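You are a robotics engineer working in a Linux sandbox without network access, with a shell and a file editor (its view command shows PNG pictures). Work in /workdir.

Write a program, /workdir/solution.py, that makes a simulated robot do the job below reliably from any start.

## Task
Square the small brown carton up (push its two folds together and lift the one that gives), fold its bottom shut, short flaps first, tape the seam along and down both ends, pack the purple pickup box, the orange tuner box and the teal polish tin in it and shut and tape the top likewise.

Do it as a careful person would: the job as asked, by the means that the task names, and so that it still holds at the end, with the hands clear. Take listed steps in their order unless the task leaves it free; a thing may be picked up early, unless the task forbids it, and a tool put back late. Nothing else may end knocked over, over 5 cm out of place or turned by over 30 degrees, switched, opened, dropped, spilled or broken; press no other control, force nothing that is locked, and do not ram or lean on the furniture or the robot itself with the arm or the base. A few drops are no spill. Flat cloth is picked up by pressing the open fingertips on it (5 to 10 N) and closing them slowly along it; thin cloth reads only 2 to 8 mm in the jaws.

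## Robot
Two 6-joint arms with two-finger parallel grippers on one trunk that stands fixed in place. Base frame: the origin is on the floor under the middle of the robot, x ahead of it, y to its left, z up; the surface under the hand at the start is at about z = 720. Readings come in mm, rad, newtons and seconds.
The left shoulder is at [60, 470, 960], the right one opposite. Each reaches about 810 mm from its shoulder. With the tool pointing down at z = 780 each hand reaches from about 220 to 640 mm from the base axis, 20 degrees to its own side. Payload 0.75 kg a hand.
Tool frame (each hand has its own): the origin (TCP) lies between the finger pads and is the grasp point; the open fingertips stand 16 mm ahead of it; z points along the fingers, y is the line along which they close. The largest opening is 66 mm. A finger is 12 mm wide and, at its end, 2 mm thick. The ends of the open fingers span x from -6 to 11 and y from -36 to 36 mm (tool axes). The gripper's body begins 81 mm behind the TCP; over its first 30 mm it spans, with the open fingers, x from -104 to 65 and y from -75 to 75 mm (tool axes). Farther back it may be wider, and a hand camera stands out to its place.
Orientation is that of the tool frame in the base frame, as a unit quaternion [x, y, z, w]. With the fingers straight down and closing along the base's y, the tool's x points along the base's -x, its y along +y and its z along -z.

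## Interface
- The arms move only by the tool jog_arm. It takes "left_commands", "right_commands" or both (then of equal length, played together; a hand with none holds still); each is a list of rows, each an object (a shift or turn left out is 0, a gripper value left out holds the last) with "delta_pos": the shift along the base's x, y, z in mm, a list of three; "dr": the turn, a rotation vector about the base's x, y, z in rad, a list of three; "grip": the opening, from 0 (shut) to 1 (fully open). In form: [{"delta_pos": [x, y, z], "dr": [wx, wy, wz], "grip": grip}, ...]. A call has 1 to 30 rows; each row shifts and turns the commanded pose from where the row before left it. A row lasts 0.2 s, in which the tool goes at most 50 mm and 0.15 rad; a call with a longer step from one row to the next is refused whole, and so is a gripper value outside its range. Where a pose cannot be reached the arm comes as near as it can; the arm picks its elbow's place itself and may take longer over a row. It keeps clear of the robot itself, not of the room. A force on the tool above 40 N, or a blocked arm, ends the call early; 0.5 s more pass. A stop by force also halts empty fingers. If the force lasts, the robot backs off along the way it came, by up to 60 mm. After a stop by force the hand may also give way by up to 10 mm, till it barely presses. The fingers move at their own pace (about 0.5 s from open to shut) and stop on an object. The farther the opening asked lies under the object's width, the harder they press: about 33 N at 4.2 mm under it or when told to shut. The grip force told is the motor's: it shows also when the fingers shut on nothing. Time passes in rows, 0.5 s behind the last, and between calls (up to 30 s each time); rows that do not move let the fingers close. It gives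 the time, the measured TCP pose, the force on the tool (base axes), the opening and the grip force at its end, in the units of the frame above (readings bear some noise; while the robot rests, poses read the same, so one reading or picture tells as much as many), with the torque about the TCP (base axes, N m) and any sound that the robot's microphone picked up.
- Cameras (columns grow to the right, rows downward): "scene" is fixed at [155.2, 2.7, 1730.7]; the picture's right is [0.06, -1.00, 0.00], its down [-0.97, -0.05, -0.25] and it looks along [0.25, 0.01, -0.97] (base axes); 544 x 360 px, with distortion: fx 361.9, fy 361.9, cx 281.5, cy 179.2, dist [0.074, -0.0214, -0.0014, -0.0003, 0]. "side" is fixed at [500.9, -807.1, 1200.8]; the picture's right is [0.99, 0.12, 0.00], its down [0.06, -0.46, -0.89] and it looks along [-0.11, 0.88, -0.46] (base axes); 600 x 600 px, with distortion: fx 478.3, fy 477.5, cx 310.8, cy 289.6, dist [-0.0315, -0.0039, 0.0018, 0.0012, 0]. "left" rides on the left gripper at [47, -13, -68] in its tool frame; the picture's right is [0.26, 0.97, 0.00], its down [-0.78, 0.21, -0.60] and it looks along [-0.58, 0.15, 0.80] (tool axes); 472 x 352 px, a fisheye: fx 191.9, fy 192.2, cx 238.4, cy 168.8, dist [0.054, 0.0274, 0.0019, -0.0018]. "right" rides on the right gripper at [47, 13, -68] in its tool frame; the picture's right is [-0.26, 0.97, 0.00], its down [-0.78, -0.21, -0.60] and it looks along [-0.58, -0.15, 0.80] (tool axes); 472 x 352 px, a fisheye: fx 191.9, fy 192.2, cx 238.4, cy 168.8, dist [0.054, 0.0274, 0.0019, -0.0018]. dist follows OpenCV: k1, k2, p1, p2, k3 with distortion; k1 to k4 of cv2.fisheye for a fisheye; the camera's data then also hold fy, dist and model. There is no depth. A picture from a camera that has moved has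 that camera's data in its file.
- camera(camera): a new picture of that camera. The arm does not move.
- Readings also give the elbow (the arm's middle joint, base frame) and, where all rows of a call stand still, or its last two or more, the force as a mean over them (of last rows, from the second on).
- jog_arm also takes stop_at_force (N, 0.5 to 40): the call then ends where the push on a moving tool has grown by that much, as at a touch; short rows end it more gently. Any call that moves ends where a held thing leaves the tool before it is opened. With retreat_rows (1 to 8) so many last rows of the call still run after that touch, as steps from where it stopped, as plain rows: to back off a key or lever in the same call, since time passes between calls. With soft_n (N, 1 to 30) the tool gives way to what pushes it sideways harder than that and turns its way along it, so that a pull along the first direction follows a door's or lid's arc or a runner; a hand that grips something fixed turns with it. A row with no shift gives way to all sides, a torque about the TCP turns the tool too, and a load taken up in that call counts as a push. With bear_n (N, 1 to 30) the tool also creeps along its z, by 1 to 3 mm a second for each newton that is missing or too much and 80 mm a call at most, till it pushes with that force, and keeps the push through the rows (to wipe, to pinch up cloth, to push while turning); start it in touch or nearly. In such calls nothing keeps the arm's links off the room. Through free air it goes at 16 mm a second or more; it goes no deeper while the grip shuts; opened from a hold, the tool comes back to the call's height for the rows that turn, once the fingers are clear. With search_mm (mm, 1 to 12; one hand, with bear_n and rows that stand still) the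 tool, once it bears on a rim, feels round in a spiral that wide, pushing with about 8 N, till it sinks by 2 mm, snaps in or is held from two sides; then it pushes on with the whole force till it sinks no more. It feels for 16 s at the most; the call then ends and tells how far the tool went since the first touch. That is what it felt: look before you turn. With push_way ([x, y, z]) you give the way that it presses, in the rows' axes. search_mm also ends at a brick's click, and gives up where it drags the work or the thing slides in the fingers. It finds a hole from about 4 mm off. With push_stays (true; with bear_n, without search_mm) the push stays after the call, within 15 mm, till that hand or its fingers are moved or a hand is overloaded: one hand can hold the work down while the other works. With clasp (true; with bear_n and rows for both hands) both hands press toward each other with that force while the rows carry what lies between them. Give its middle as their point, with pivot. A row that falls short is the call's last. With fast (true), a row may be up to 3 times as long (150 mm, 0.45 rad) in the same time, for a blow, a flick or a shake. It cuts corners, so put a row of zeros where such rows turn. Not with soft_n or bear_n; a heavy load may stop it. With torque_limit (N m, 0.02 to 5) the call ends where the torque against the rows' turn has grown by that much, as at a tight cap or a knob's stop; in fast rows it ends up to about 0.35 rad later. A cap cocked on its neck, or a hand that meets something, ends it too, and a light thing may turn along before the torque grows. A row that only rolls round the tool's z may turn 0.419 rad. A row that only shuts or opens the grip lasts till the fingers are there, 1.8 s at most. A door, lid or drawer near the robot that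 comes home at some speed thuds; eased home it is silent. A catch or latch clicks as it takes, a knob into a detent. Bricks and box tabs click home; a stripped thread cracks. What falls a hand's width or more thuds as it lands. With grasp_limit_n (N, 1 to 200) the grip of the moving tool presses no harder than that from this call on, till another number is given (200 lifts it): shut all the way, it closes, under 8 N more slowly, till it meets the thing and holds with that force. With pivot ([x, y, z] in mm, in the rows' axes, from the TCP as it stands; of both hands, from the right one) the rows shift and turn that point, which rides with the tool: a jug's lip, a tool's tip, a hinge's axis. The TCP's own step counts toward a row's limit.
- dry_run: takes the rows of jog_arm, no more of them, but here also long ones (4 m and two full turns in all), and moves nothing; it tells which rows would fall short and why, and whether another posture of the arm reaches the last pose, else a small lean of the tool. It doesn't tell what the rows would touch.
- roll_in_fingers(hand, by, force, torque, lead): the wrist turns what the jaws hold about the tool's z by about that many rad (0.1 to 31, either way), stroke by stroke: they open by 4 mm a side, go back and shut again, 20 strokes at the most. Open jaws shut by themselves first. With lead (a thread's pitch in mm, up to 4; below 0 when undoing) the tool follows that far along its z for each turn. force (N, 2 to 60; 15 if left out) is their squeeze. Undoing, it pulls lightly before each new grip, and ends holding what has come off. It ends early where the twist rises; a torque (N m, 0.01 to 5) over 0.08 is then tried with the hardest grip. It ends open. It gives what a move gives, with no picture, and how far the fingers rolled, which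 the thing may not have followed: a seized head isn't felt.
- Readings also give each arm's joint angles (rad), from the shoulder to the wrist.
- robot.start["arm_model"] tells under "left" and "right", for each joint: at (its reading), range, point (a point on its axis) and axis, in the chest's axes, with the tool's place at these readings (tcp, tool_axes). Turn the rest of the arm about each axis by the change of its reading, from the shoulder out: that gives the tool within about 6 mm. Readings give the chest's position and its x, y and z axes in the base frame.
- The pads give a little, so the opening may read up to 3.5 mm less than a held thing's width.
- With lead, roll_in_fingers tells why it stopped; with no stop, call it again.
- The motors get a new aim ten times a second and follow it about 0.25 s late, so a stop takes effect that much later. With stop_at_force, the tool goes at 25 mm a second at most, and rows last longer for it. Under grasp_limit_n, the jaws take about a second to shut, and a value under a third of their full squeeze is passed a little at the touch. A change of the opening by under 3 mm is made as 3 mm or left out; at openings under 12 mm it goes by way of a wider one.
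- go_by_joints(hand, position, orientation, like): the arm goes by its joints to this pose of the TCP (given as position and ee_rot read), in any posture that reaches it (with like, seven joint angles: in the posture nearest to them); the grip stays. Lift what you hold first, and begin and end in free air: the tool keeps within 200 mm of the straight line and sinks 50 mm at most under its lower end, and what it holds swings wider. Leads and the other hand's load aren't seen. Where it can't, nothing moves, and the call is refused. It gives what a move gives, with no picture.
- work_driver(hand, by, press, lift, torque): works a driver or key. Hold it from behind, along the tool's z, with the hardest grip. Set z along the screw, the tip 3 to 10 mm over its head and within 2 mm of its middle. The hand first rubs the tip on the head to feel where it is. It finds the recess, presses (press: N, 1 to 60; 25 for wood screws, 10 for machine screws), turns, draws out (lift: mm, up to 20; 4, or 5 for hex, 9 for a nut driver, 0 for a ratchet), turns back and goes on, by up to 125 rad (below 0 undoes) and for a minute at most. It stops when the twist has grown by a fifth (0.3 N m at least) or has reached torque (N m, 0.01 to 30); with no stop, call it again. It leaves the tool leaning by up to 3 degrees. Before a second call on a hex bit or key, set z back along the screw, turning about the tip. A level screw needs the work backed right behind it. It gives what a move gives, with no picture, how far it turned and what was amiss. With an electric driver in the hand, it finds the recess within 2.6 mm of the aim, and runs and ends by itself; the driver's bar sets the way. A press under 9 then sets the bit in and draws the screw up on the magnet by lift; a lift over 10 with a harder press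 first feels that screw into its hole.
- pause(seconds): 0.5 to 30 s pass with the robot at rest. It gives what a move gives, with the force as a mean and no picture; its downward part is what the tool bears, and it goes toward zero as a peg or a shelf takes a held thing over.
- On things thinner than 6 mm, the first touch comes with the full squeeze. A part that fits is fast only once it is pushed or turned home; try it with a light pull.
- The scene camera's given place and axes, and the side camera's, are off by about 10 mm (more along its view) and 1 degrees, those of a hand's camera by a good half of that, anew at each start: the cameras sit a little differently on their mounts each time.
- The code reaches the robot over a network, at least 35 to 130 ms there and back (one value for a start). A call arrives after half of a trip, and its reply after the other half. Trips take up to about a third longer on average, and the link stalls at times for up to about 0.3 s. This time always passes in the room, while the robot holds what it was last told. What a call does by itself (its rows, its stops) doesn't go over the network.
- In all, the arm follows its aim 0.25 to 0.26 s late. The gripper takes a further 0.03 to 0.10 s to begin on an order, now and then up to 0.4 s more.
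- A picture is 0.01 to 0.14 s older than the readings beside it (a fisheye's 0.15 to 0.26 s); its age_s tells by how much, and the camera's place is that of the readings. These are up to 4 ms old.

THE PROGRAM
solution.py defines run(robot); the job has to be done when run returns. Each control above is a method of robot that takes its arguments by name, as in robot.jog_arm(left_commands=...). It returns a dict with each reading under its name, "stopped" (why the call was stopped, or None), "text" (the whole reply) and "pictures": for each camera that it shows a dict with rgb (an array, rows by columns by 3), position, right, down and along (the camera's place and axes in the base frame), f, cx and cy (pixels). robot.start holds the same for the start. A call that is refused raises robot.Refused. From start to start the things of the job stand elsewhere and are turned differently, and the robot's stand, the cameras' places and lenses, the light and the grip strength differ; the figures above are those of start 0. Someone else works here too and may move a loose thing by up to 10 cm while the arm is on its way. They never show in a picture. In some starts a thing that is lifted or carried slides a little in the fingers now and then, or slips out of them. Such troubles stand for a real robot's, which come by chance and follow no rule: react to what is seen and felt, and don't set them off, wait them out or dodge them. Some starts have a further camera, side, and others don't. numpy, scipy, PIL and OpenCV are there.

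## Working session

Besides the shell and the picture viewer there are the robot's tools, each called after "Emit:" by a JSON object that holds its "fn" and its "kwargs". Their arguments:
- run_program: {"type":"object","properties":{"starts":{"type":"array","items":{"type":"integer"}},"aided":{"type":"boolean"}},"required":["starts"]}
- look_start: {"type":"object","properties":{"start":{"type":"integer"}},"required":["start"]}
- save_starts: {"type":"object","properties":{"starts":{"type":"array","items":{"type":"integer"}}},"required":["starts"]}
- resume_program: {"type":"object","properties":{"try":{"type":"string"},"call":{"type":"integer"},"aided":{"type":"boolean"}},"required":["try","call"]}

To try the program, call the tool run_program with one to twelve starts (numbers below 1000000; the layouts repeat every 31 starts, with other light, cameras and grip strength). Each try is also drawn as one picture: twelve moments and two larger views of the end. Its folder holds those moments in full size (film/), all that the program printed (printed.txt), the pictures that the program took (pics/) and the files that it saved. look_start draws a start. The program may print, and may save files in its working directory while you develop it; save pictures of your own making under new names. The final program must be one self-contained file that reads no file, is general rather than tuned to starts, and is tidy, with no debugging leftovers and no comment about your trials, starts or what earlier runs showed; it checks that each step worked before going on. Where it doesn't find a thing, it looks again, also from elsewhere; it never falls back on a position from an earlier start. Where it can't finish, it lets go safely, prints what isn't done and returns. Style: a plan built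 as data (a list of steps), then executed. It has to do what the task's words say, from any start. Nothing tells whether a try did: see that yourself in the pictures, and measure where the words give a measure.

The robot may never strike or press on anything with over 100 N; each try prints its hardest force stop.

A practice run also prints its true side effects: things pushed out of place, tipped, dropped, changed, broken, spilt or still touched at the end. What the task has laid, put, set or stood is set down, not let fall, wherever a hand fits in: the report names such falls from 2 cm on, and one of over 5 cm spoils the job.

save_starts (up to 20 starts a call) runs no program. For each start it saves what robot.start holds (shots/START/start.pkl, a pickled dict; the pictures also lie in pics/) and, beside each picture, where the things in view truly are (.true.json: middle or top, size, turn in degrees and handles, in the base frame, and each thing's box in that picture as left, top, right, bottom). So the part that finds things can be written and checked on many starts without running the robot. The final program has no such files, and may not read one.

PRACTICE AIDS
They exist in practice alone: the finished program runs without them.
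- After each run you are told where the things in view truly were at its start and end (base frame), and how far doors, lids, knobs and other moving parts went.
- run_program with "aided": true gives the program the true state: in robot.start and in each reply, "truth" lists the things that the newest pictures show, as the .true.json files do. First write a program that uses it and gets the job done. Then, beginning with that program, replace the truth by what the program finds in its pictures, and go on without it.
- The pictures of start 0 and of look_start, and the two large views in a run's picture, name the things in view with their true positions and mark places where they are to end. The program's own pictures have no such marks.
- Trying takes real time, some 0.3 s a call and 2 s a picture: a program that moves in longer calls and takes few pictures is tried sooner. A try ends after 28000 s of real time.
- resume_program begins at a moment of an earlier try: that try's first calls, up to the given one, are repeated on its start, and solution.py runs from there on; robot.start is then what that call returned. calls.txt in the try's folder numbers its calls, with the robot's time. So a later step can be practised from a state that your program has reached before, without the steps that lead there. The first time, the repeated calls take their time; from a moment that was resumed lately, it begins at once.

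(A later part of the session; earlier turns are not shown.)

```bash
cd /workdir; awk '$1>=277 && $1<=600' runs/092_start109/log.txt | cut -c1-170 | grep -v "sag " | head -150
```

```text
277  look carton m0.58 n266 err [0 -1 0] th-1 [3 0 51 84] C[366 -127 842] d-73 th89 B[52 87 0 0]
277 == 5 tape the bottom t534
283  look carton m0.58 n240 err [0 -1 0] th-1 [3 0 -1 -3] C[366 -127 841] d-72 th89 B[52 87 52 87]
287 near l e[-1 -1 2] f[-3 3 2] o40 r e[-1 0 -3] f[-1 -1 2] o40 C[366 -127 841] d-73 th89 B[51 87 52 87]
288 shoved l e[-3 0 0] f[3 0 -2] o40 r e[-3 4 -3] f[-3 -2 2] o40 C[385 -144 841] d-47 th88 B[51 88 51 88]
296  look carton m0.57 n257 err [-1 0 0] th0 [0 -2 48 86] C[384 -143 841] d-47 th88 B[51 88 0 0]
297  stripe scene [0 6 10 10 12 21 25 26 23 15 7 11]
301  look gun m0.74 n169 err [-5 3 0]
305  look gun m0.63 n113 err [-3 -4 -1]
311 grasped 0 1/0 R[-373 -136 -145] L90 t57 y0 in [5 3 1] [0 -41 -1] e[1 1 -1] f[-3 1 0] o22 C[384 -143] d-47 [51 51]
314 raised R[-397 -99 -157] L14 t22 y-21 in [10 4 8] [-6 -1 -2] e[-1 0 0] f[0 1 -5] o22 C[384 -143] d-47 [51 51]
317 ready R[-182 -14 37] L-13 t1 y-9 in [12 0 2] [-8 -2 -2] e[2 -1 -3] f[-3 4 -3] o22 C[384 -143] d-47 [51 51]
322  look carton m0.55 n380 err [0 0 0] th0 [0 2 -1 -3] C[384 -143 841] d-47 th88 B[51 88 51 88]
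325 held (0, 42) l e[-1 0 -2] f[4 -7 21] C[384 -143 841] d-47 th88
328 (-150 22 -15) R[-142 -14 12] L-18 t1 y-6 in [12 -1 2] [-6 -2 -2] e[-2 0 -1] f[0 0 -3] o22 C[384 -143] d-47 
332  look carton m0.62 n191 err [0 1 0] th0 [0 0 0 0] C[384 -143 841] d-47 th88
335  look gun m0.78 n0 roller err [-1 2 0] [7 0 2]
336 (-140 -56 -15 0 0 -3) R[-137 -6 -56] L-18 t-1 y-6 in [13 -1 3] [-7 -2 -2] e[0 -2 1] f[0 1 -2] o22 C[384 -143] d-47 
337 (-120 -56 -15 4 0 -1) R[-121 23 -61] L-17 t-5 y3 in [13 -3 4] [-6 4 5] e[0 -2 -1] f[-8 3 -4] o22 C[384 -142] d-47 
338 (-120 -56 -15 8 0 2) R[-121 21 -61] L-18 t-5 y2 in [14 -3 5] [-10 1 9] e[-4 -1 -1] f[-10 0 -3] o24 C[384 -142] d-47 
339 (-120 -4 -15 8 0 6) R[-119 27 -8] L-18 t-4 y5 in [14 -2 4] [-8 2 9] e[-1 0 0] f[-9 0 -6] o24 C[384 -142] d-47 
340 (-142 -4 -15) R[-160 6 -15] L-11 t-4 y-8 in [14 -3 3] [-10 2 5] e[1 -2 2] f[3 -2 -5] o22 C[384 -142] d-47 
343 (-140 -56 -15 0 0 -3) R[-158 -8 -69] L-12 t-4 y-8 in [13 -5 15] [-10 2 5] e[-1 0 -1] f[-2 1 -2] o22 C[384 -142] d-47 
344 (-120 -56 -15 4 0 -1) R[-119 2 -63] L-18 t-4 y0 in [12 -3 15] [-8 2 4] e[-1 -1 -5] f[-7 3 -4] o22 C[384 -142] d-47 
345 (-120 -56 -15 8 0 2) R[-118 5 -63] L-18 t-3 y2 in [14 -3 15] [-10 0 9] e[-3 -2 -4] f[-7 -2 -2] o24 C[384 -142] d-47 
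346  ! heard: rip, rip
346 (-120 -4 -15 8 0 6) R[-120 11 -12] L-18 t-3 y2 in [14 -3 15] [-10 0 10] e[-1 1 -3] f[-8 1 -7] o24 C[384 -142] d-47 
347 (-120 -4 -14 0 0 0) R[-141 1 -18] L-10 t-4 y-6 in [13 -4 15] [-7 2 5] e[-3 2 -2] f[-3 4 -4] o22 C[384 -141] d-47 
348 (-135 24 -14) R[-154 1 10] L-11 t-4 y-5 in [14 -4 14] [-7 2 5] e[-1 1 -1] f[2 -3 -6] o22 C[384 -141] d-47 
350  look gun m2.65 n0 roller err [-5 3 -2] [7 1 1]
352 (-85 24 -6 0 0 2) R[-81 -5 20] L-8 t1 y-9 in [14 -4 15] [-10 2 4] e[-1 0 1] f[0 -1 -6] o22 C[384 -141] d-47 
353  ! heard: rip
353 (-85 11 -6 0 6 3) R[-68 -9 13] L-12 t2 y-8 in [13 -3 14] [-8 1 -2] e[-4 -2 0] f[-1 0 5] o22 C[384 -141] d-47 
354  ! heard: rip
354 (-60 11 0 1 8 5) R[-37 -12 12] L-8 t4 y-8 in [14 -3 15] [-9 0 -2] e[0 -4 0] f[-1 3 4] o22 C[384 -141] d-47 
355  ! heard: rip, rip
355 (-12 11 0 1 8 5) R[10 -12 13] L-8 t4 y-8 in [13 -3 15] [-8 0 -2] e[-2 -3 0] f[-1 3 4] o22 C[384 -141] d-47 
356 (-12 11 0 0 8 4) R[10 -12 12] L-8 t4 y-8 in [14 -3 15] [-8 0 -3] e[-2 -2 -1] f[0 4 4] o22 C[384 -141] d-47 
364 held (-55, 60, -45) l e[0 4 -1] f[-3 2 24] o0 C[380 -138 841] d-48 th88
365  ! heard: rip, rip
365 (40 11 10 1 8 2) R[68 -14 13] L0 t6 y-4 in [13 -1 14] [-5 -1 -4] e[2 -1 1] f[-1 -2 3] o22 C[380 -138] d-48 
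366 (70 11 28 2 8 2) R[129 -22 -12] L11 t8 y2 in [12 0 14] [-4 -3 -3] e[21 -10 -16] f[-2 -3 -4] o22 C[380 -138] d-48 
367 (88 11 45 1 7 3) R[136 -20 -26] L28 t7 y4 in [11 0 14] [-4 -3 -3] e[15 -9 -19] f[-4 -3 -5] o22 C[380 -138] d-48 
368  ! heard: snap
368 (108 11 53 1 7 4) R[159 -17 -36] L35 t5 y5 in [11 0 15] [-5 -3 -4] e[15 -9 -22] f[-4 -3 -5] o22 C[380 -138] d-48 
369 (120 13 53 0 1 5) R[133 -15 -4] L45 t9 y1 in [11 -1 14] [-5 -3 -4] e[-3 0 0] f[-4 -3 -4] o22 C[380 -138] d-48 
370 (144 8 53 0 0 2) R[153 -17 -4] L47 t9 y0 in [10 -1 15] [-5 -3 -4] e[-4 2 2] f[-4 -3 -5] o22 C[380 -138] d-48 
372  look gun m0.94 n0 roller err [10 12 -19] [6 2 0]
375 (144 -16 53 0 0 -1) R[156 -19 -32] L47 t9 y0 in [11 -1 15] [-5 -3 -3] e[0 2 -1] f[-3 -3 -5] o22 C[381 -138] d-48 
376 (116 -16 54 0 0 1) R[126 -17 -35] L49 t10 y0 in [11 0 14] [-5 -3 -3] e[-1 2 -5] f[5 4 -5] o22 C[380 -138] d-48 
377 (120 -16 54 -3 0 3) R[122 -14 -28] L51 t10 y0 in [12 -1 14] [-2 -4 -5] e[-2 3 -4] f[1 -1 -3] o22 C[380 -138] d-48 
378 (120 -16 54 -4 0 3) R[121 -15 -28] L52 t10 y1 in [12 0 15] [-1 -5 -6] e[-1 4 -5] f[7 3 -4] o22 C[381 -138] d-48 
379 (120 -16 54 -8 0 7) R[121 -17 -25] L53 t9 y4 in [11 0 15] [4 -7 -8] e[0 3 -6] f[8 1 -5] o23 C[381 -138] d-48 
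380 (120 -35 54 -8 1 11) R[121 -17 -40] L54 t10 y4 in [12 0 15] [5 -8 -9] e[-3 2 0] f[8 0 -1] o23 C[380 -138] d-48 
381 (120 -62 48 -8 1 13) R[122 -15 -71] L48 t10 y3 in [12 0 14] [6 -8 -9] e[-3 1 -3] f[11 3 -4] o23 C[380 -138] d-48 
382 (148 -58 50) R[169 -17 -78] L42 t6 y3 in [12 1 15] [0 -3 -6] e[0 2 1] f[-4 -3 -4] o22 C[380 -138] d-48 
384 (144 -16 53 0 0 -1) R[164 -32 -37] L45 t6 y4 in [14 0 26] [0 -3 -6] e[1 0 1] f[0 2 -6] o22 C[380 -138] d-48 
385 (116 -16 54 0 0 1) R[135 -29 -37] L46 t6 y4 in [14 0 26] [1 -3 -6] e[-1 0 2] f[6 4 -4] o22 C[380 -138] d-48 
386 (120 -16 54 -3 0 3) R[122 -22 -24] L50 t8 y1 in [13 -2 26] [0 -3 -6] e[-4 3 4] f[3 0 -4] o22 C[380 -138] d-48 
387 (120 -16 54 -4 0 3) R[123 -23 -26] L51 t8 y0 in [12 -1 26] [1 -3 -6] e[0 1 -1] f[9 2 -4] o22 C[380 -138] d-48 
388 (120 -16 54 -8 0 7) R[122 -28 -22] L52 t8 y3 in [14 -1 25] [5 -6 -9] e[-1 0 1] f[6 0 -5] o24 C[380 -138] d-48 
389 (120 -35 54 -8 1 11) R[123 -27 -36] L53 t8 y4 in [14 -1 26] [6 -7 -10] e[-3 0 8] f[8 -1 -3] o24 C[380 -138] d-48 
390 (120 -62 48 -8 1 13) R[122 -25 -64] L48 t9 y3 in [14 -1 26] [6 -7 -9] e[-3 0 5] f[11 3 -4] o24 C[380 -138] d-48 
391 (148 -58 50) R[168 -26 -73] L42 t4 y3 in [14 1 26] [1 -2 -6] e[0 -1 7] f[-4 -3 -3] o22 C[380 -138] d-48 
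394 (144 -16 53 0 0 -1) R[162 -6 -39] L45 t5 y3 in [11 0 5] [1 -2 -6] e[0 0 -1] f[-5 -3 -5] o22 C[380 -138] d-48 
395 (116 -16 54 0 0 1) R[134 -3 -44] L47 t5 y3 in [11 1 5] [1 -2 -5] e[1 1 -6] f[4 4 -5] o22 C[380 -138] d-48 
396 (120 -16 54 -3 0 3) R[121 1 -31] L51 t7 y1 in [11 1 4] [1 -2 -6] e[-3 1 -4] f[-1 -3 -4] o22 C[380 -138] d-48 
397  ! heard: rip
397 (120 -16 54 -4 0 3) R[121 2 -30] L52 t7 y0 in [12 1 5] [1 -2 -6] e[0 1 -5] f[7 3 -4] o22 C[380 -138] d-48 
398 (120 -16 54 -8 0 7) R[121 -2 -27] L53 t7 y3 in [12 1 4] [6 -5 -9] e[-2 1 -1] f[6 0 -3] o24 C[380 -138] d-48 
399  ! heard: rip
399 (120 -35 54 -8 1 11) R[121 0 -43] L54 t8 y2 in [12 0 4] [6 -6 -9] e[-3 0 2] f[8 0 -2] o24 C[381 -138] d-48 
400 (120 -62 48 -8 1 13) R[121 1 -73] L48 t8 y2 in [11 0 4] [7 -6 -9] e[-4 0 -2] f[11 5 -4] o24 C[381 -138] d-48 
401  ! heard: snap
401 (120 -62 41 -7 0 12) R[121 1 -69] L42 t8 y1 in [13 1 3] [7 -7 -10] e[-5 2 3] f[12 5 -4] o24 C[381 -138] d-48 
402 (120 -61 34 -7 0 12) R[126 1 -62] L35 t8 y-1 in [12 0 3] [8 -6 -10] e[-2 1 7] f[11 4 0] o24 C[381 -138] d-48 
403 (123 -60 26 -6 0 10) R[134 1 -58] L26 t8 y-3 in [12 0 4] [7 -6 -11] e[1 4 9] f[12 4 0] o24 C[381 -138] d-48 
404 (160 np.float64(-28) np.float64(39)) R[186 -4 -48] L30 t4 y5 in [13 0 4] [3 -3 -5] e[1 0 -1] f[-4 -3 -5] o22 C[381 -138] d-47 
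405 (160 60 20) R[191 -1 46] L11 t6 y5 in [13 0 4] [4 -3 -5] e[1 2 -5] f[1 1 -6] o22 C[381 -138] d-47 
414 over home R[-277 12 -158] L9 t19 y-14 in [14 2 11] [1 3 -4] e[0 0 0] f[0 0 2] o22 C[364 -152] d-45 
418 down R[-252 -16 -149] L81 t57 y-3 in [13 3 2] [2 -39 1] e[0 0 0] f[0 -1 -1] o21 C[364 -152] d-45 
426  look gun m0.72 n179 err [-5 0 0]
428  look carton m0.56 n214 err [-1 -1 0] th0 [0 0 90 90] C[365 -152 841] d-46 th88 B[90 90 0 0]
429  stripe scene [7 5 76 75 71 70 70 67 66 65 65 66]
429 tape the bottom: the tape does not hold the seam and both ends
429 TROUBLE [('tape', 2270)] 
434  l e[-4 -2 -3] f[0 0 0] r e[-3 2 2] f[2 -1 0] C[365 -152 841] d-46 th88 B[90 90 0 0]
438  look carton m0.56 n214 err [-1 -1 0] th0 [0 0 90 90] C[365 -152 841] d-46 th88 B[90 90 0 0]
442  look carton m0.61 n168 err [-1 1 0] th0 [-44 -3 -45 -5] C[365 -152 841] d-45 th88
446 near l e[0 -1 -3] f[-2 2 2] o40 r e[0 -1 0] f[-2 -1 1] o39 C[365 -152 841] d-45 th88
447 shoved l e[0 -2 -1] f[-2 4 0] o40 r e[1 1 0] f[0 -3 1] o39 C[387 -116 841] d-48 th88
453  look carton m0.54 n215 err [0 -1 0] th0 [0 0 0 0] C[388 -115 841] d-48 th88
454  stripe scene [4 4 75 68 66 63 63 58 55 57 52 55]
458  look gun m0.76 n182 err [-5 0 0]
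462  look gun m0.66 n113 err [-4 -5 -1]
468 grasped 0 1/0 R[-267 -50 -145] L90 t57 y0 in [6 3 0] [0 -41 -1] e[1 0 0] f[-2 1 1] o22 C[387 -115] d-48 
471 raised R[-270 -15 -158] L4 t23 y-9 in [7 2 3] [0 -1 0] e[0 0 0] f[0 0 -3] o22 C[388 -115] d-48 
474 ready R[-183 -7 39] L-12 t4 y-2 in [8 -2 -5] [-1 -3 -1] e[2 -2 -4] f[-4 5 -2] o22 C[388 -115] d-48 
479  look carton m0.50 n283 err [0 -1 0] th0 [0 0 0 0] C[387 -115 841] d-48 th88
482 held (0, 42) l e[-2 1 -2] f[-1 3 22] C[387 -116 841] d-48 th88
485 (-150 22 -15) R[-144 -6 15] L-16 t3 y-3 in [8 -3 -5] [-2 -3 -1] e[-1 -1 0] f[0 0 -2] o22 C[387 -116] d-48 
489  look carton m0.62 n196 err [0 0 0] th0 [0 0 0 0] C[387 -116 841] d-48 th88
492  look gun m0.74 n0 roller err [-1 2 -3] [3 1 1]
495 (-140 -56 -15 0 0 -3) R[-141 -7 -62] L-16 t2 y-2 in [9 -3 -4] [-2 -2 0] e[-2 -2 -3] f[-2 3 -4] o22 C[387 -116] d-48 
496 (-120 -56 -15 4 0 -1) R[-118 0 -59] L-18 t2 y2 in [9 -4 -4] [-2 -2 3] e[-7 -3 -3] f[-7 4 -6] o22 C[387 -116] d-48 
497 (-120 -56 -15 8 0 2) R[-119 -1 -61] L-17 t3 y2 in [9 -4 -3] [-6 -5 11] e[-3 -1 -2] f[-9 1 -3] o25 C[387 -116] d-48 
498  ! heard: rip, rip
498 (-120 -4 -15 8 0 6) R[-119 2 -11] L-17 t3 y0 in [10 -3 -4] [-8 -6 11] e[-1 0 -3] f[-9 1 -8] o25 C[387 -116] d-48 
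499 (-120 -4 -14 0 0 0) R[-124 14 -14] L-15 t-3 y-1 in [13 -3 -3] [-2 3 0] e[-4 -1 -2] f[-1 1 -6] o22 C[387 -116] d-48 
500 (-135 24 -14) R[-136 14 15] L-15 t-3 y-1 in [13 -3 -2] [-1 3 0] e[-2 -1 -1] f[2 -3 -6] o22 C[387 -116] d-48 
502  look gun m2.69 n0 roller err [-2 5 -2] [1 0 1]
505 (-85 24 -6 0 0 2) R[-83 1 20] L-7 t2 y-1 in [13 -2 -2] [0 2 0] e[1 0 -1] f[-3 5 -3] o22 C[387 -116] d-48 
506  ! heard: rip
506 (-85 11 -6 0 6 3) R[-84 -4 12] L-7 t2 y-6 in [13 -2 -2] [-5 2 -1] e[-2 0 3] f[-2 0 8] o22 C[387 -116] d-48 
507  ! heard: rip
507 (-60 11 0 1 8 5) R[-54 -2 12] L-2 t2 y-1 in [12 -3 -2] [-1 2 -1] e[0 -3 1] f[-2 3 5] o22 C[387 -116] d-48 
508  ! heard: rip, rip
508 (-12 11 0 1 8 5) R[-10 -3 11] L-1 t2 y-1 in [12 -1 -2] [0 2 -1] e[-2 -4 2] f[-1 3 5] o22 C[387 -116] d-48 
509 (-12 11 0 0 8 4) R[-9 -2 11] L-1 t2 y-1 in [12 -2 -3] [0 2 -1] e[0 -4 2] f[1 3 5] o22 C[387 -116] d-48 
517 held (-55, 60, -45) l e[0 4 -1] f[0 2 27] o0 C[386 -115 841] d-48 th88
518  ! heard: rip, rip
518 (40 11 10 1 8 2) R[43 -4 11] L8 t3 y0 in [11 -1 -2] [0 2 -1] e[-1 -2 1] f[-1 -2 5] o22 C[386 -115] d-48 
519  ! heard: rip, rip
519 (70 11 28 2 8 2) R[79 -3 11] L25 t1 y1 in [10 0 -2] [-1 1 1] e[0 -3 3] f[-3 -2 6] o22 C[386 -115] d-48 
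520  ! heard: rip
520 (88 11 45 1 7 3) R[88 -2 10] L44 t1 y2 in [10 1 -2] [-1 1 3] e[-1 -3 0] f[-4 -2 4] o22 C[386 -115] d-48 
521 (108 11 53 1 7 4) R[131 -5 -10] L45 t-1 y4 in [11 2 -2] [0 0 -1] e[9 -4 -9] f[-2 -3 -5] o22 C[386 -115] d-48 
522 (120 13 53 0 1 5) R[119 -6 12] L52 t3 y2 in [11 2 -2] [0 0 -1] e[0 -1 -2] f[-4 -4 -5] o22 C[386 -115] d-48 
523 (144 8 53 0 0 2) R[140 -7 10] L53 t3 y2 in [12 2 -2] [0 0 -1] e[-2 2 2] f[-5 -4 -5] o22 C[386 -115] d-48 
525  look gun m0.13 n0 roller err [615 383 -872] [2 24 8]
528 (144 -16 53 0 0 -1) R[140 -10 -17] L54 t3 y2 in [11 2 -2] [0 0 -1] e[-1 1 -2] f[4 4 -4] o22 C[386 -115] d-48 
529  ! heard: rip
529 (116 -16 54 0 0 1) R[122 -10 -26] L53 t3 y1 in [11 3 -2] [1 0 -1] e[8 -2 -10] f[8 5 -3] o22 C[386 -115] d-48 
530  ! heard: rip
530 (120 -16 54 -3 0 3) R[121 -8 -19] L54 t4 y1 in [11 3 -2] [2 -1 -5] e[6 2 -7] f[6 1 -4] o23 C[386 -115] d-48 
531 (120 -16 54 -4 0 3) R[121 -8 -20] L54 t5 y0 in [11 3 -2] [2 -1 -7] e[5 1 -6] f[9 4 -4] o23 C[386 -115] d-48 
532  ! heard: rip
532 (120 -16 54 -8 0 7) R[121 -11 -22] L54 t3 y5 in [12 4 -3] [10 -5 -12] e[2 2 -5] f[12 4 -4] o26 C[386 -115] d-48 
533 (120 -35 54 -8 1 11) R[122 -11 -36] L54 t4 y5 in [12 3 -2] [10 -6 -12] e[0 -1 1] f[9 -1 -2] o26 C[386 -115] d-48 
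534  ! heard: rip
534 (120 -62 48 -8 1 13) R[122 -6 -66] L49 t4 y4 in [11 3 -3] [10 -5 -12] e[0 0 -3] f[14 3 -4] o26 C[386 -115] d-48 
535 (120 -62 41 -7 0 12) R[122 -7 -65] L42 t5 y3 in [11 2 -2] [10 -5 -12] e[0 1 -2] f[13 4 -5] o26 C[386 -115] d-48 
536  ! heard: snap
536 (120 -61 34 -7 0 12) R[125 -6 -60] L35 t5 y2 in [11 2 -3] [11 -5 -12] e[3 1 2] f[13 4 -2] o26 C[386 -115] d-48 
537 (123 -60 26 -6 0 10) R[129 -9 -53] L28 t5 y1 in [11 1 -2] [11 -6 -12] e[3 2 8] f[12 4 1] o26 C[386 -115] d-48 
538 (160 np.float64(-30) np.float64(38)) R[172 14 -42] L34 t-3 y-4 in [13 2 1] [1 8 -5] e[1 1 -1] f[-3 -3 -4] o23 C[386 -115] d-48 
539 (160 60 20) R[173 17 48] L16 t-3 y-2 in [14 0 0] [1 7 -5] e[0 4 -6] f[1 2 -6] o23 C[386 -115] d-48 
547 over home R[264 197 -110] L-11 t22 y22 in [14 3 6] [2 0 -1] e[0 0 0] f[-1 1 3] o22 C[471 -14] d143 [1 0]
551 down R[242 229 -98] L-87 t57 y0 in [14 2 0] [0 -40 0] e[0 0 -1] f[-3 2 -1] o22 C[471 -14] d143 [1 0]
559  look gun m0.75 n181 err [-5 0 0]
```

```bash
cd /workdir; awk '$1>=254 && $1<=720' runs/092_start120/log.txt | cut -c1-150 | grep -v "sag " | grep -v "heard: rip" | head -130; ls runs/092_start109/film; sed -n 538,548p runs/092_start109/calls.txt | cut -c1-200
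```

```text
254  look carton m0.58 n276 err [-1 -1 0] th2 [0 -1 54 89] C[396 -152 841] d-73 th89 B[52 88 0 0]
254 == 5 tape the bottom t471
258  look carton m0.59 n221 err [-1 -1 0] th2 [0 0 2 0] C[396 -151 841] d-72 th89 B[52 88 52 88]
262 near l e[1 0 4] f[-5 6 1] o40 r e[1 -2 -4] f[-2 -1 1] o40 C[397 -148 841] d-72 th89 B[51 88 51 88]
263 shoved l e[1 0 2] f[2 2 0] o40 r e[-1 -1 -3] f[-3 -4 1] o40 C[384 -144 842] d-50 th87 B[51 89 51 89]
269  look carton m0.58 n261 err [-1 -1 0] th0 [0 -1 53 89] C[382 -144 841] d-51 th87 B[51 89 0 0]
270  stripe scene [5 7 7 11 1 26 26 35 17 6 3 9]
274  look gun m0.69 n325 err [-3 3 1]
278  look gun m0.43 n111 err [1 -8 -1]
284 grasped 1 1/90 R[-446 -42 -145] L90 t57 y0 in [3 8 0] [0 -41 -2] e[2 -2 0] f[-2 2 0] o22 C[382 -144] d-51 [51 51]
287 raised R[-428 -93 -158] L12 t22 y-19 in [9 8 0] [-2 0 -3] e[0 0 2] f[3 -4 -4] o22 C[382 -144] d-51 [51 51]
290 ready R[-180 13 36] L-10 t-4 y2 in [15 -9 5] [1 6 0] e[0 -2 0] f[-4 3 -3] o22 C[382 -144] d-51 [51 51]
295  look carton m0.50 n378 err [-1 -2 0] th1 [-1 -2 2 -6] C[382 -144 841] d-51 th87 B[51 89 51 89]
299 held (0, 42) l e[-4 -1 2] f[5 -8 21] C[381 -143 842] d-51 th87
300 (-150 22 -15) R[-140 11 7] L-15 t-4 y2 in [16 -8 5] [0 5 0] e[1 -1 1] f[-2 3 -4] o22 C[381 -143] d-51 
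304  look carton m0.59 n210 err [-1 -2 0] th0 [0 0 0 0] C[381 -143 842] d-51 th87
307  look gun m0.73 n0 roller err [-5 3 0] [-1 -1 0]
310 (-140 -56 -15 0 0 -3) R[-134 -8 -61] L-16 t0 y-1 in [16 -9 5] [-1 5 0] e[2 0 0] f[-1 4 -4] o22 C[382 -143] d-51 
311 (-120 -56 -15 4 0 -1) R[-118 1 -64] L-14 t0 y4 in [17 -10 6] [-2 6 7] e[3 -1 0] f[-7 3 -3] o23 C[381 -143] d-51 
312 (-120 -56 -15 8 0 2) R[-119 -1 -61] L-15 t0 y0 in [18 -9 5] [-9 3 11] e[-1 3 2] f[-9 1 -4] o25 C[381 -143] d-51 
313 (-120 -4 -15 8 0 6) R[-119 -2 -15] L-15 t1 y-1 in [19 -10 5] [-11 2 12] e[1 2 -2] f[-8 0 -7] o26 C[381 -142] d-51 
314 (-120 -4 -14 0 0 0) R[-134 -4 -18] L-10 t-1 y-4 in [18 -9 6] [-4 6 5] e[0 2 0] f[-1 1 -5] o22 C[381 -142] d-51 
315 (-135 24 -14) R[-148 -7 10] L-10 t-1 y-5 in [18 -10 6] [-5 6 5] e[0 -1 0] f[3 -3 -6] o22 C[381 -142] d-51 
317  look gun m2.43 n0 roller err [0 10 -7] [5 0 0]
319 (-85 24 -6 0 0 2) R[-79 -5 25] L-6 t1 y-5 in [17 -10 5] [-5 6 5] e[-1 1 0] f[1 -3 -6] o22 C[381 -142] d-51 
320 (-85 11 -6 0 6 3) R[-68 -13 13] L-11 t3 y-5 in [19 -8 5] [-4 4 -1] e[-6 -1 -5] f[-1 1 4] o22 C[381 -142] d-51 
321 (-135 24 -14) R[-114 -14 34] L-21 t2 y-4 in [21 -7 6] [-3 4 -1] e[-3 3 0] f[3 -3 -6] o22 C[381 -142] d-51 
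323 (-72 24 -6 0 0 2) R[-50 -11 30] L-12 t3 y-3 in [18 -8 5] [-3 5 0] e[-1 -1 -1] f[-2 4 -3] o22 C[381 -142] d-51 
324 (-72 11 -6 0 6 3) R[-56 -17 13] L-11 t5 y-3 in [18 -7 5] [-1 3 -1] e[-8 -4 -7] f[-2 1 3] o22 C[381 -142] d-51 
325 (-135 24 -14) R[-113 -17 37] L-21 t3 y-4 in [21 -8 6] [-3 3 -1] e[-4 1 2] f[2 -2 -6] o22 C[381 -142] d-51 
327 (-60 24 -6 0 0 2) R[-35 -14 33] L-12 t3 y-4 in [18 -8 5] [-4 4 -1] e[-1 0 0] f[0 -3 -7] o22 C[381 -142] d-51 
328 (-60 11 -6 0 6 3) R[-40 -16 12] L-11 t5 y-2 in [19 -7 4] [0 3 -1] e[-5 -4 -7] f[0 0 2] o22 C[381 -142] d-51 
329 (-135 24 -14) R[-109 -16 37] L-21 t4 y-2 in [20 -7 5] [-1 3 -1] e[-1 2 0] f[2 -3 -6] o22 C[381 -142] d-51 
329 tape the bottom: the roller does not come to rest on the flaps
329 TROUBLE [('tape', 2263), ('tape_first_half', 2196), ('lay', 2179), ('land_on_top', 2162)] 
334  l e[-3 0 2] f[2 -3 22] r e[5 0 0] f[-4 1 -6] o22 C[381 -142 841] d-51 th87
336 (-150 np.float64(30) np.float64(-15)) R[-124 -20 42] L-22 t3 y-3 in [20 -8 6] [-2 3 -1] e[1 -2 -1] f[3 -3 -5] o22 C[381 -142] d-51 
337 (-150 60 np.float64(-15)) R[-122 -20 71] L-23 t3 y-4 in [20 -7 6] [-3 3 -1] e[2 -1 -1] f[2 -2 -6] o22 C[381 -142] d-51 
341  ! heard: snap
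344 over home R[-402 -53 -158] L7 t20 y-8 in [13 8 5] [-3 2 -3] e[-1 0 -1] f[4 -4 -1] o22 C[387 -139] d-52 
349 down R[-397 -11 -145] L89 t57 y0 in [7 9 -1] [0 -41 -1] e[1 0 -1] f[0 1 -4] o22 C[387 -139] d-52 
355  look carton m0.52 n172 err [-1 -2 0] th1 [0 0 90 90] C[387 -139 841] d-52 th87 B[90 90 0 0]
356  stripe scene [0 3 3 3 3 6 4 3 5 42 51 52]
360  look gun m0.71 n318 err [-3 2 1]
364  look gun m0.42 n108 err [2 -9 0]
370 grasped 1 1/60 R[-397 -11 -145] L90 t57 y0 in [3 9 1] [0 -41 -1] e[0 -1 -1] f[-2 3 0] o22 C[387 -139] d-52 
373 raised R[-396 -32 -158] L6 t21 y-3 in [9 8 5] [-7 0 -2] e[-1 -1 0] f[0 1 -5] o22 C[387 -139] d-52 
376 ready R[-181 -6 36] L-11 t-2 y-4 in [15 -8 5] [-4 3 0] e[1 -4 0] f[-3 4 -2] o22 C[387 -139] d-52 
381  look carton m0.55 n192 err [-1 -2 0] th1 [0 0 0 0] C[387 -139 841] d-52 th87
385 held (0, 42) l e[-3 0 1] f[0 -1 25] C[387 -142 841] d-52 th87
387 (-150 22 -15) R[-139 0 7] L-15 t-3 y-5 in [15 -9 6] [-6 3 1] e[1 0 0] f[0 1 -2] o22 C[387 -142] d-52 
391  look carton m0.51 n211 err [-1 -2 0] th1 [0 0 0 0] C[387 -142 841] d-52 th87
394  look gun m0.70 n0 roller err [-4 2 -2] [6 -1 0]
396 (-140 -56 -15 0 0 -3) R[-138 -6 -59] L-17 t-1 y-2 in [15 -8 6] [-3 3 0] e[-1 -1 1] f[2 -3 -5] o22 C[387 -142] d-52 
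397 (-120 -56 -15 4 0 -1) R[-120 14 -60] L-16 t-4 y2 in [16 -10 8] [-5 6 6] e[-1 0 2] f[-6 3 -4] o23 C[387 -142] d-52 
398 (-120 -56 -15 8 0 2) R[-119 15 -63] L-16 t-3 y5 in [17 -10 7] [-7 4 11] e[-3 0 0] f[-9 1 -4] o25 C[387 -142] d-52 
399 (-120 -4 -15 8 0 6) R[-120 17 -12] L-16 t-3 y1 in [17 -11 7] [-10 3 12] e[-1 4 0] f[-8 0 -7] o26 C[387 -142] d-52 
400 (-120 -4 -14 0 0 0) R[-134 7 -18] L-10 t-4 y-4 in [17 -10 7] [-5 5 5] e[-1 0 0] f[0 0 -7] o22 C[387 -142] d-52 
401 (-135 24 -14) R[-150 5 10] L-10 t-4 y-6 in [17 -11 7] [-7 5 6] e[-2 1 0] f[2 -3 -6] o22 C[387 -142] d-52 
403  look gun m2.38 n0 roller err [-1 11 -3] [4 0 1]
404 (-85 24 -6 0 0 2) R[-80 -5 24] L-6 t0 y-7 in [16 -10 6] [-7 5 6] e[-1 0 0] f[1 1 -7] o22 C[387 -142] d-52 
405 (-85 11 -6 0 6 3) R[-66 -8 11] L-11 t2 y-5 in [17 -8 6] [-4 4 0] e[-3 -2 -6] f[-1 1 4] o22 C[387 -142] d-52 
406 (-135 24 -14) R[-111 -9 37] L-22 t1 y-4 in [19 -7 6] [-4 4 -1] e[-3 1 1] f[2 -3 -5] o22 C[387 -142] d-52 
407 (-72 24 -6 0 0 2) R[-46 -7 31] L-13 t1 y-5 in [17 -8 6] [-5 5 -1] e[-1 0 -1] f[-2 4 -4] o22 C[387 -142] d-52 
408 (-72 11 -6 0 6 3) R[-54 -10 12] L-11 t2 y-6 in [17 -8 5] [-5 4 -1] e[-6 -3 -6] f[0 1 2] o22 C[387 -142] d-52 
409 (-135 24 -14) R[-110 -9 35] L-21 t1 y-5 in [20 -8 6] [-5 4 -1] e[-2 1 0] f[2 -2 -6] o22 C[387 -142] d-52 
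410 (-60 24 -6 0 0 2) R[-32 -7 33] L-13 t1 y-7 in [17 -8 6] [-6 4 -1] e[0 2 0] f[-2 4 -3] o22 C[387 -142] d-52 
411 (-60 11 -6 0 6 3) R[-39 -13 13] L-12 t3 y-8 in [17 -8 5] [-6 3 -2] e[-6 -2 -7] f[-1 2 4] o22 C[387 -142] d-52 
412 (-135 24 -14) R[-109 -9 35] L-22 t0 y-5 in [19 -8 7] [-5 5 -1] e[-2 2 0] f[2 -3 -6] o22 C[387 -142] d-52 
412 tape the bottom: the roller does not come to rest on the flaps
412 TROUBLE [('tape', 2263), ('tape_first_half', 2196), ('lay', 2179), ('land_on_top', 2162)] 
417  l e[-3 0 1] f[0 -1 24] r e[7 -1 -1] f[-4 0 -6] o22 C[387 -142 841] d-52 th87
419 (-150 np.float64(29) np.float64(-15)) R[-122 -12 39] L-23 t0 y-5 in [19 -8 7] [-5 5 -1] e[1 -3 -2] f[3 -3 -5] o22 C[387 -142] d-52 
420  ! heard: snap
420 (-150 60 np.float64(-15)) R[-121 -13 69] L-23 t0 y-5 in [19 -8 7] [-5 5 -1] e[3 -4 -2] f[3 -3 -6] o22 C[387 -142] d-52 
427 over home R[-406 -47 -158] L6 t18 y-3 in [11 8 6] [-5 3 -3] e[-1 0 -1] f[3 -5 -2] o22 C[401 -133] d-56 
432 down R[-403 2 -147] L78 t57 y-1 in [7 10 1] [0 -39 -1] e[0 1 1] f[-2 2 -5] o22 C[401 -133] d-56 
439  look carton m0.54 n172 err [-2 -2 0] th1 [0 0 90 90] C[401 -133 842] d-56 th87 B[90 90 0 0]
443  look carton m0.56 n121 err [-1 -2 0] th1 [0 0 0 0] C[400 -133 841] d-56 th87
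447 near l e[-1 2 4] f[-3 2 1] o40 r e[2 1 -3] f[-1 -1 1] o41 C[400 -129 841] d-56 th87
448 shoved l e[0 0 3] f[3 2 0] o40 r e[3 -1 -3] f[-2 -4 0] o41 C[387 -143 841] d-49 th87
454  look carton m0.56 n175 err [-1 -2 0] th1 [0 0 90 90] C[386 -144 841] d-49 th87 B[90 90 0 0]
455  stripe scene [1 3 2 3 4 7 4 4 48 52 51 52]
459  look gun m0.69 n319 err [-3 1 1]
463  look gun m0.41 n109 err [1 -9 -1]
469 grasped 1 1/90 R[-401 -33 -145] L90 t57 y0 in [3 9 2] [0 -40 -1] e[1 1 -2] f[-2 1 0] o22 C[386 -144] d-49 
472 raised R[-391 -85 -159] L9 t21 y-8 in [9 8 4] [-6 0 -3] e[0 0 0] f[-1 2 -4] o22 C[386 -144] d-49 
475 ready R[-180 -6 38] L-11 t-1 y-5 in [14 -8 5] [-5 2 0] e[0 -1 1] f[-4 4 -2] o22 C[386 -144] d-49 
480  look carton m0.56 n193 err [-1 -2 0] th1 [0 0 0 0] C[386 -144 841] d-49 th87
484 held (0, 42) l e[-5 1 1] f[1 -1 23] C[387 -146 841] d-49 th87
485 (-150 22 -15) R[-135 -5 9] L-16 t-2 y-5 in [16 -8 5] [-5 2 0] e[1 0 0] f[-3 4 -3] o22 C[387 -146] d-49 
489  look carton m0.50 n219 err [-1 -2 0] th1 [0 0 0 0] C[387 -146 841] d-49 th87
492  look gun m0.70 n0 roller err [-4 4 -2] [5 0 0]
495 (-140 -56 -15 0 0 -3) R[-138 -7 -61] L-16 t-1 y-5 in [16 -8 5] [-5 2 0] e[0 1 0] f[0 0 -4] o22 C[387 -146] d-49 
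496 (-120 -56 -15 4 0 -1) R[-121 11 -64] L-15 t-4 y1 in [17 -10 7] [-6 5 7] e[-1 -2 0] f[-7 3 -4] o23 C[387 -146] d-49 
497 (-120 -56 -15 8 0 2) R[-119 14 -64] L-16 t-3 y3 in [18 -9 8] [-8 3 11] e[-1 0 0] f[-10 1 -2] o25 C[387 -146] d-49 
498 (-120 -4 -15 8 0 6) R[-119 16 -12] L-16 t-3 y2 in [18 -10 7] [-10 2 12] e[1 3 1] f[-7 -1 -6] o26 C[387 -146] d-49 
499 (-120 -4 -14 0 0 0) R[-134 8 -17] L-10 t-4 y-4 in [18 -10 7] [-5 5 6] e[0 1 2] f[-2 3 -4] o22 C[387 -146] d-49 
500 (-135 24 -14) R[-149 5 9] L-9 t-4 y-6 in [17 -10 7] [-7 5 6] e[1 0 0] f[3 -3 -6] o22 C[387 -146] d-49 
502  look gun m2.37 n0 roller err [0 10 -6] [5 1 0]
503 (-85 24 -6 0 0 2) R[-76 -5 24] L-7 t1 y-5 in [16 -9 6] [-5 5 5] e[1 0 -1] f[-2 3 -4] o22 C[387 -146] d-49 
504 (-85 11 -6 0 6 3) R[-71 -13 12] L-9 t2 y-7 in [17 -9 6] [-6 4 1] e[-5 -5 -4] f[0 1 2] o22 C[387 -146] d-49 
505 (-60 11 0 1 8 5) R[-34 -13 11] L-6 t4 y-5 in [16 -8 5] [-5 4 0] e[2 -6 -6] f[-2 3 2] o22 C[387 -146] d-49 
506 (-12 11 0 1 8 5) R[14 -16 12] L-6 t4 y-6 in [16 -8 4] [-5 3 -1] e[0 -6 -6] f[-1 3 0] o22 C[387 -146] d-49 
507 (-12 11 0 0 8 4) R[13 -19 13] L-7 t4 y-8 in [16 -8 5] [-7 3 -2] e[-3 -6 -6] f[1 3 0] o22 C[387 -146] d-49 
515 held (-55, 60, -45) l e[-1 1 2] f[4 -7 22] o0 C[383 -139 841] d-50 th87
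516 (40 11 10 1 8 2) R[74 -20 13] L0 t6 y-3 in [14 -8 3] [-3 2 -3] e[4 -4 -5] f[-1 -2 1] o22 C[383 -139] d-50 
517  ! heard: snap
517 (70 11 28 2 8 2) R[137 -41 -7] L12 t11 y4 in [11 -7 2] [-2 -4 -3] e[21 -13 -20] f[-1 -3 -5] o22 C[383 -139] d-50 
518 (88 11 45 1 7 3) R[150 -38 -23] L28 t9 y6 in [8 -6 2] [-2 -4 -4] e[16 -12 -22] f[-4 -3 -5] o22 C[383 -139] d-50 
519 (108 11 53 1 7 4) R[172 -34 -36] L35 t6 y8 in [6 -6 0] [-2 -4 -4] e[15 -11 -26] f[-5 -3 -4] o22 C[383 -139] d-50 
520 (120 13 53 0 1 5) R[146 -32 -2] L45 t9 y5 in [5 -5 0] [-2 -4 -4] e[-3 -1 -4] f[-4 -3 -5] o22 C[383 -139] d-50 
521 (144 8 53 0 0 2) R[166 -34 -2] L47 t10 y3 in [6 -4 0] [-3 -4 -4] e[-4 2 1] f[-5 -4 -6] o22 C[383 -139] d-50 
523  look gun m0.91 n0 roller err [17 12 -13] [4 1 1]
525 (144 -16 53 0 0 -1) R[171 -35 -25] L47 t9 y3 in [4 -4 0] [-2 -4 -3] e[1 0 1] f[-5 -5 -5] o22 C[383 -139] d-50 
526 (116 -16 54 0 0 1) R[139 -34 -27] L49 t10 y4 in [5 -4 0] [-2 -4 -3] e[-2 1 -1] f[5 5 -5] o22 C[383 -139] d-50 
527 (120 -16 54 -3 0 3) R[122 -29 -12] L54 t12 y2 in [5 -3 0] [-2 -4 -4] e[-10 2 4] f[2 1 -2] o22 C[383 -139] d-50 
528 (120 -16 54 -4 0 3) R[123 -30 -14] L53 t13 y1 in [5 -3 0] [-2 -4 -6] e[-11 2 4] f[4 2 -4] o22 C[383 -139] d-50 
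529 (120 -16 54 -8 0 7) R[122 -31 -11] L54 t11 y5 in [6 -2 1] [4 -7 -9] e[-10 2 6] f[6 1 -5] o23 C[383 -139] d-50 
530 (120 -35 54 -8 1 11) R[123 -29 -31] L54 t12 y4 in [6 -3 1] [4 -7 -9] e[-12 2 7] f[7 1 -2] o23 C[383 -139] d-50 
531 (120 -62 48 -8 1 13) R[123 -28 -59] L49 t12 y4 in [6 -4 1] [5 -8 -10] e[-13 3 5] f[11 4 -4] o24 C[383 -139] d-50 
532 (148 -58 50) R[187 -31 -75] L40 t6 y5 in [7 -5 1] [2 -2 -8] e[1 -1 3] f[-5 -4 -5] o22 C[383 -139] d-50 
535 (144 -16 53 0 0 -1) R[181 -42 -33] L43 t6 y5 in [8 -5 12] [1 -3 -7] e[2 1 3] f[-5 -3 -6] o22 C[383 -139] d-50 
536 (116 -16 54 0 0 1) R[150 -40 -36] L45 t6 y5 in [8 -4 12] [2 -3 -7] e[0 0 1] f[5 4 -4] o22 C[383 -139] d-50 
537 (120 -16 54 -3 0 3) R[126 -36 -19] L51 t9 y3 in [8 -4 11] [2 -3 -7] e[-14 1 8] f[-2 -2 -5] o22 C[383 -139] d-50 
538 (144 8 53 0 0 2) R[180 -39 -7] L43 t6 y5 in [8 -4 12] [2 -3 -7] e[2 1 4] f[-5 -4 -5] o22 C[383 -139] d-50 
540 (144 -25 53 0 0 -1) R[177 -42 -46] L43 t6 y5 in [8 -4 12] [2 -3 -7] e[-1 1 -1] f[2 1 -2] o22 C[383 -139] d-50 
541 (116 -25 54 0 0 1) R[150 -40 -48] L44 t6 y5 in [8 -4 12] [2 -3 -7] e[-1 -1 -1] f[5 4 -4] o22 C[383 -139] d-50 
542 (120 -25 54 -3 0 3) R[125 -34 -30] L51 t9 y3 in [8 -4 12] [1 -3 -7] e[-14 5 5] f[-1 -1 -3] o22 C[383 -139] d-50 
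543 (144 8 53 0 0 2) R[180 -40 -11] L43 t6 y6 in [8 -4 12] [2 -3 -7] e[2 0 1] f[-5 -4 -5] o22 C[383 -139] d-50 
00_0s.png
01_103s.png
02_241s.png
03_427s.png
04_534s.png
05_636s.png
06_801s.png
07_843s.png
08_902s.png
09_1029s.png
10_1079s.png
11_1116s.png
538 979.4 s jog_arm
539 982.0 s jog_arm
540 983.2 s jog_arm
541 984.1 s jog_arm
542 990.5 s jog_arm
543 998.0 s jog_arm
544 1004.6 s jog_arm
545 1005.5 s jog_arm
546 1006.6 s jog_arm
547 1007.4 s jog_arm
548 1008.2 s jog_arm
```

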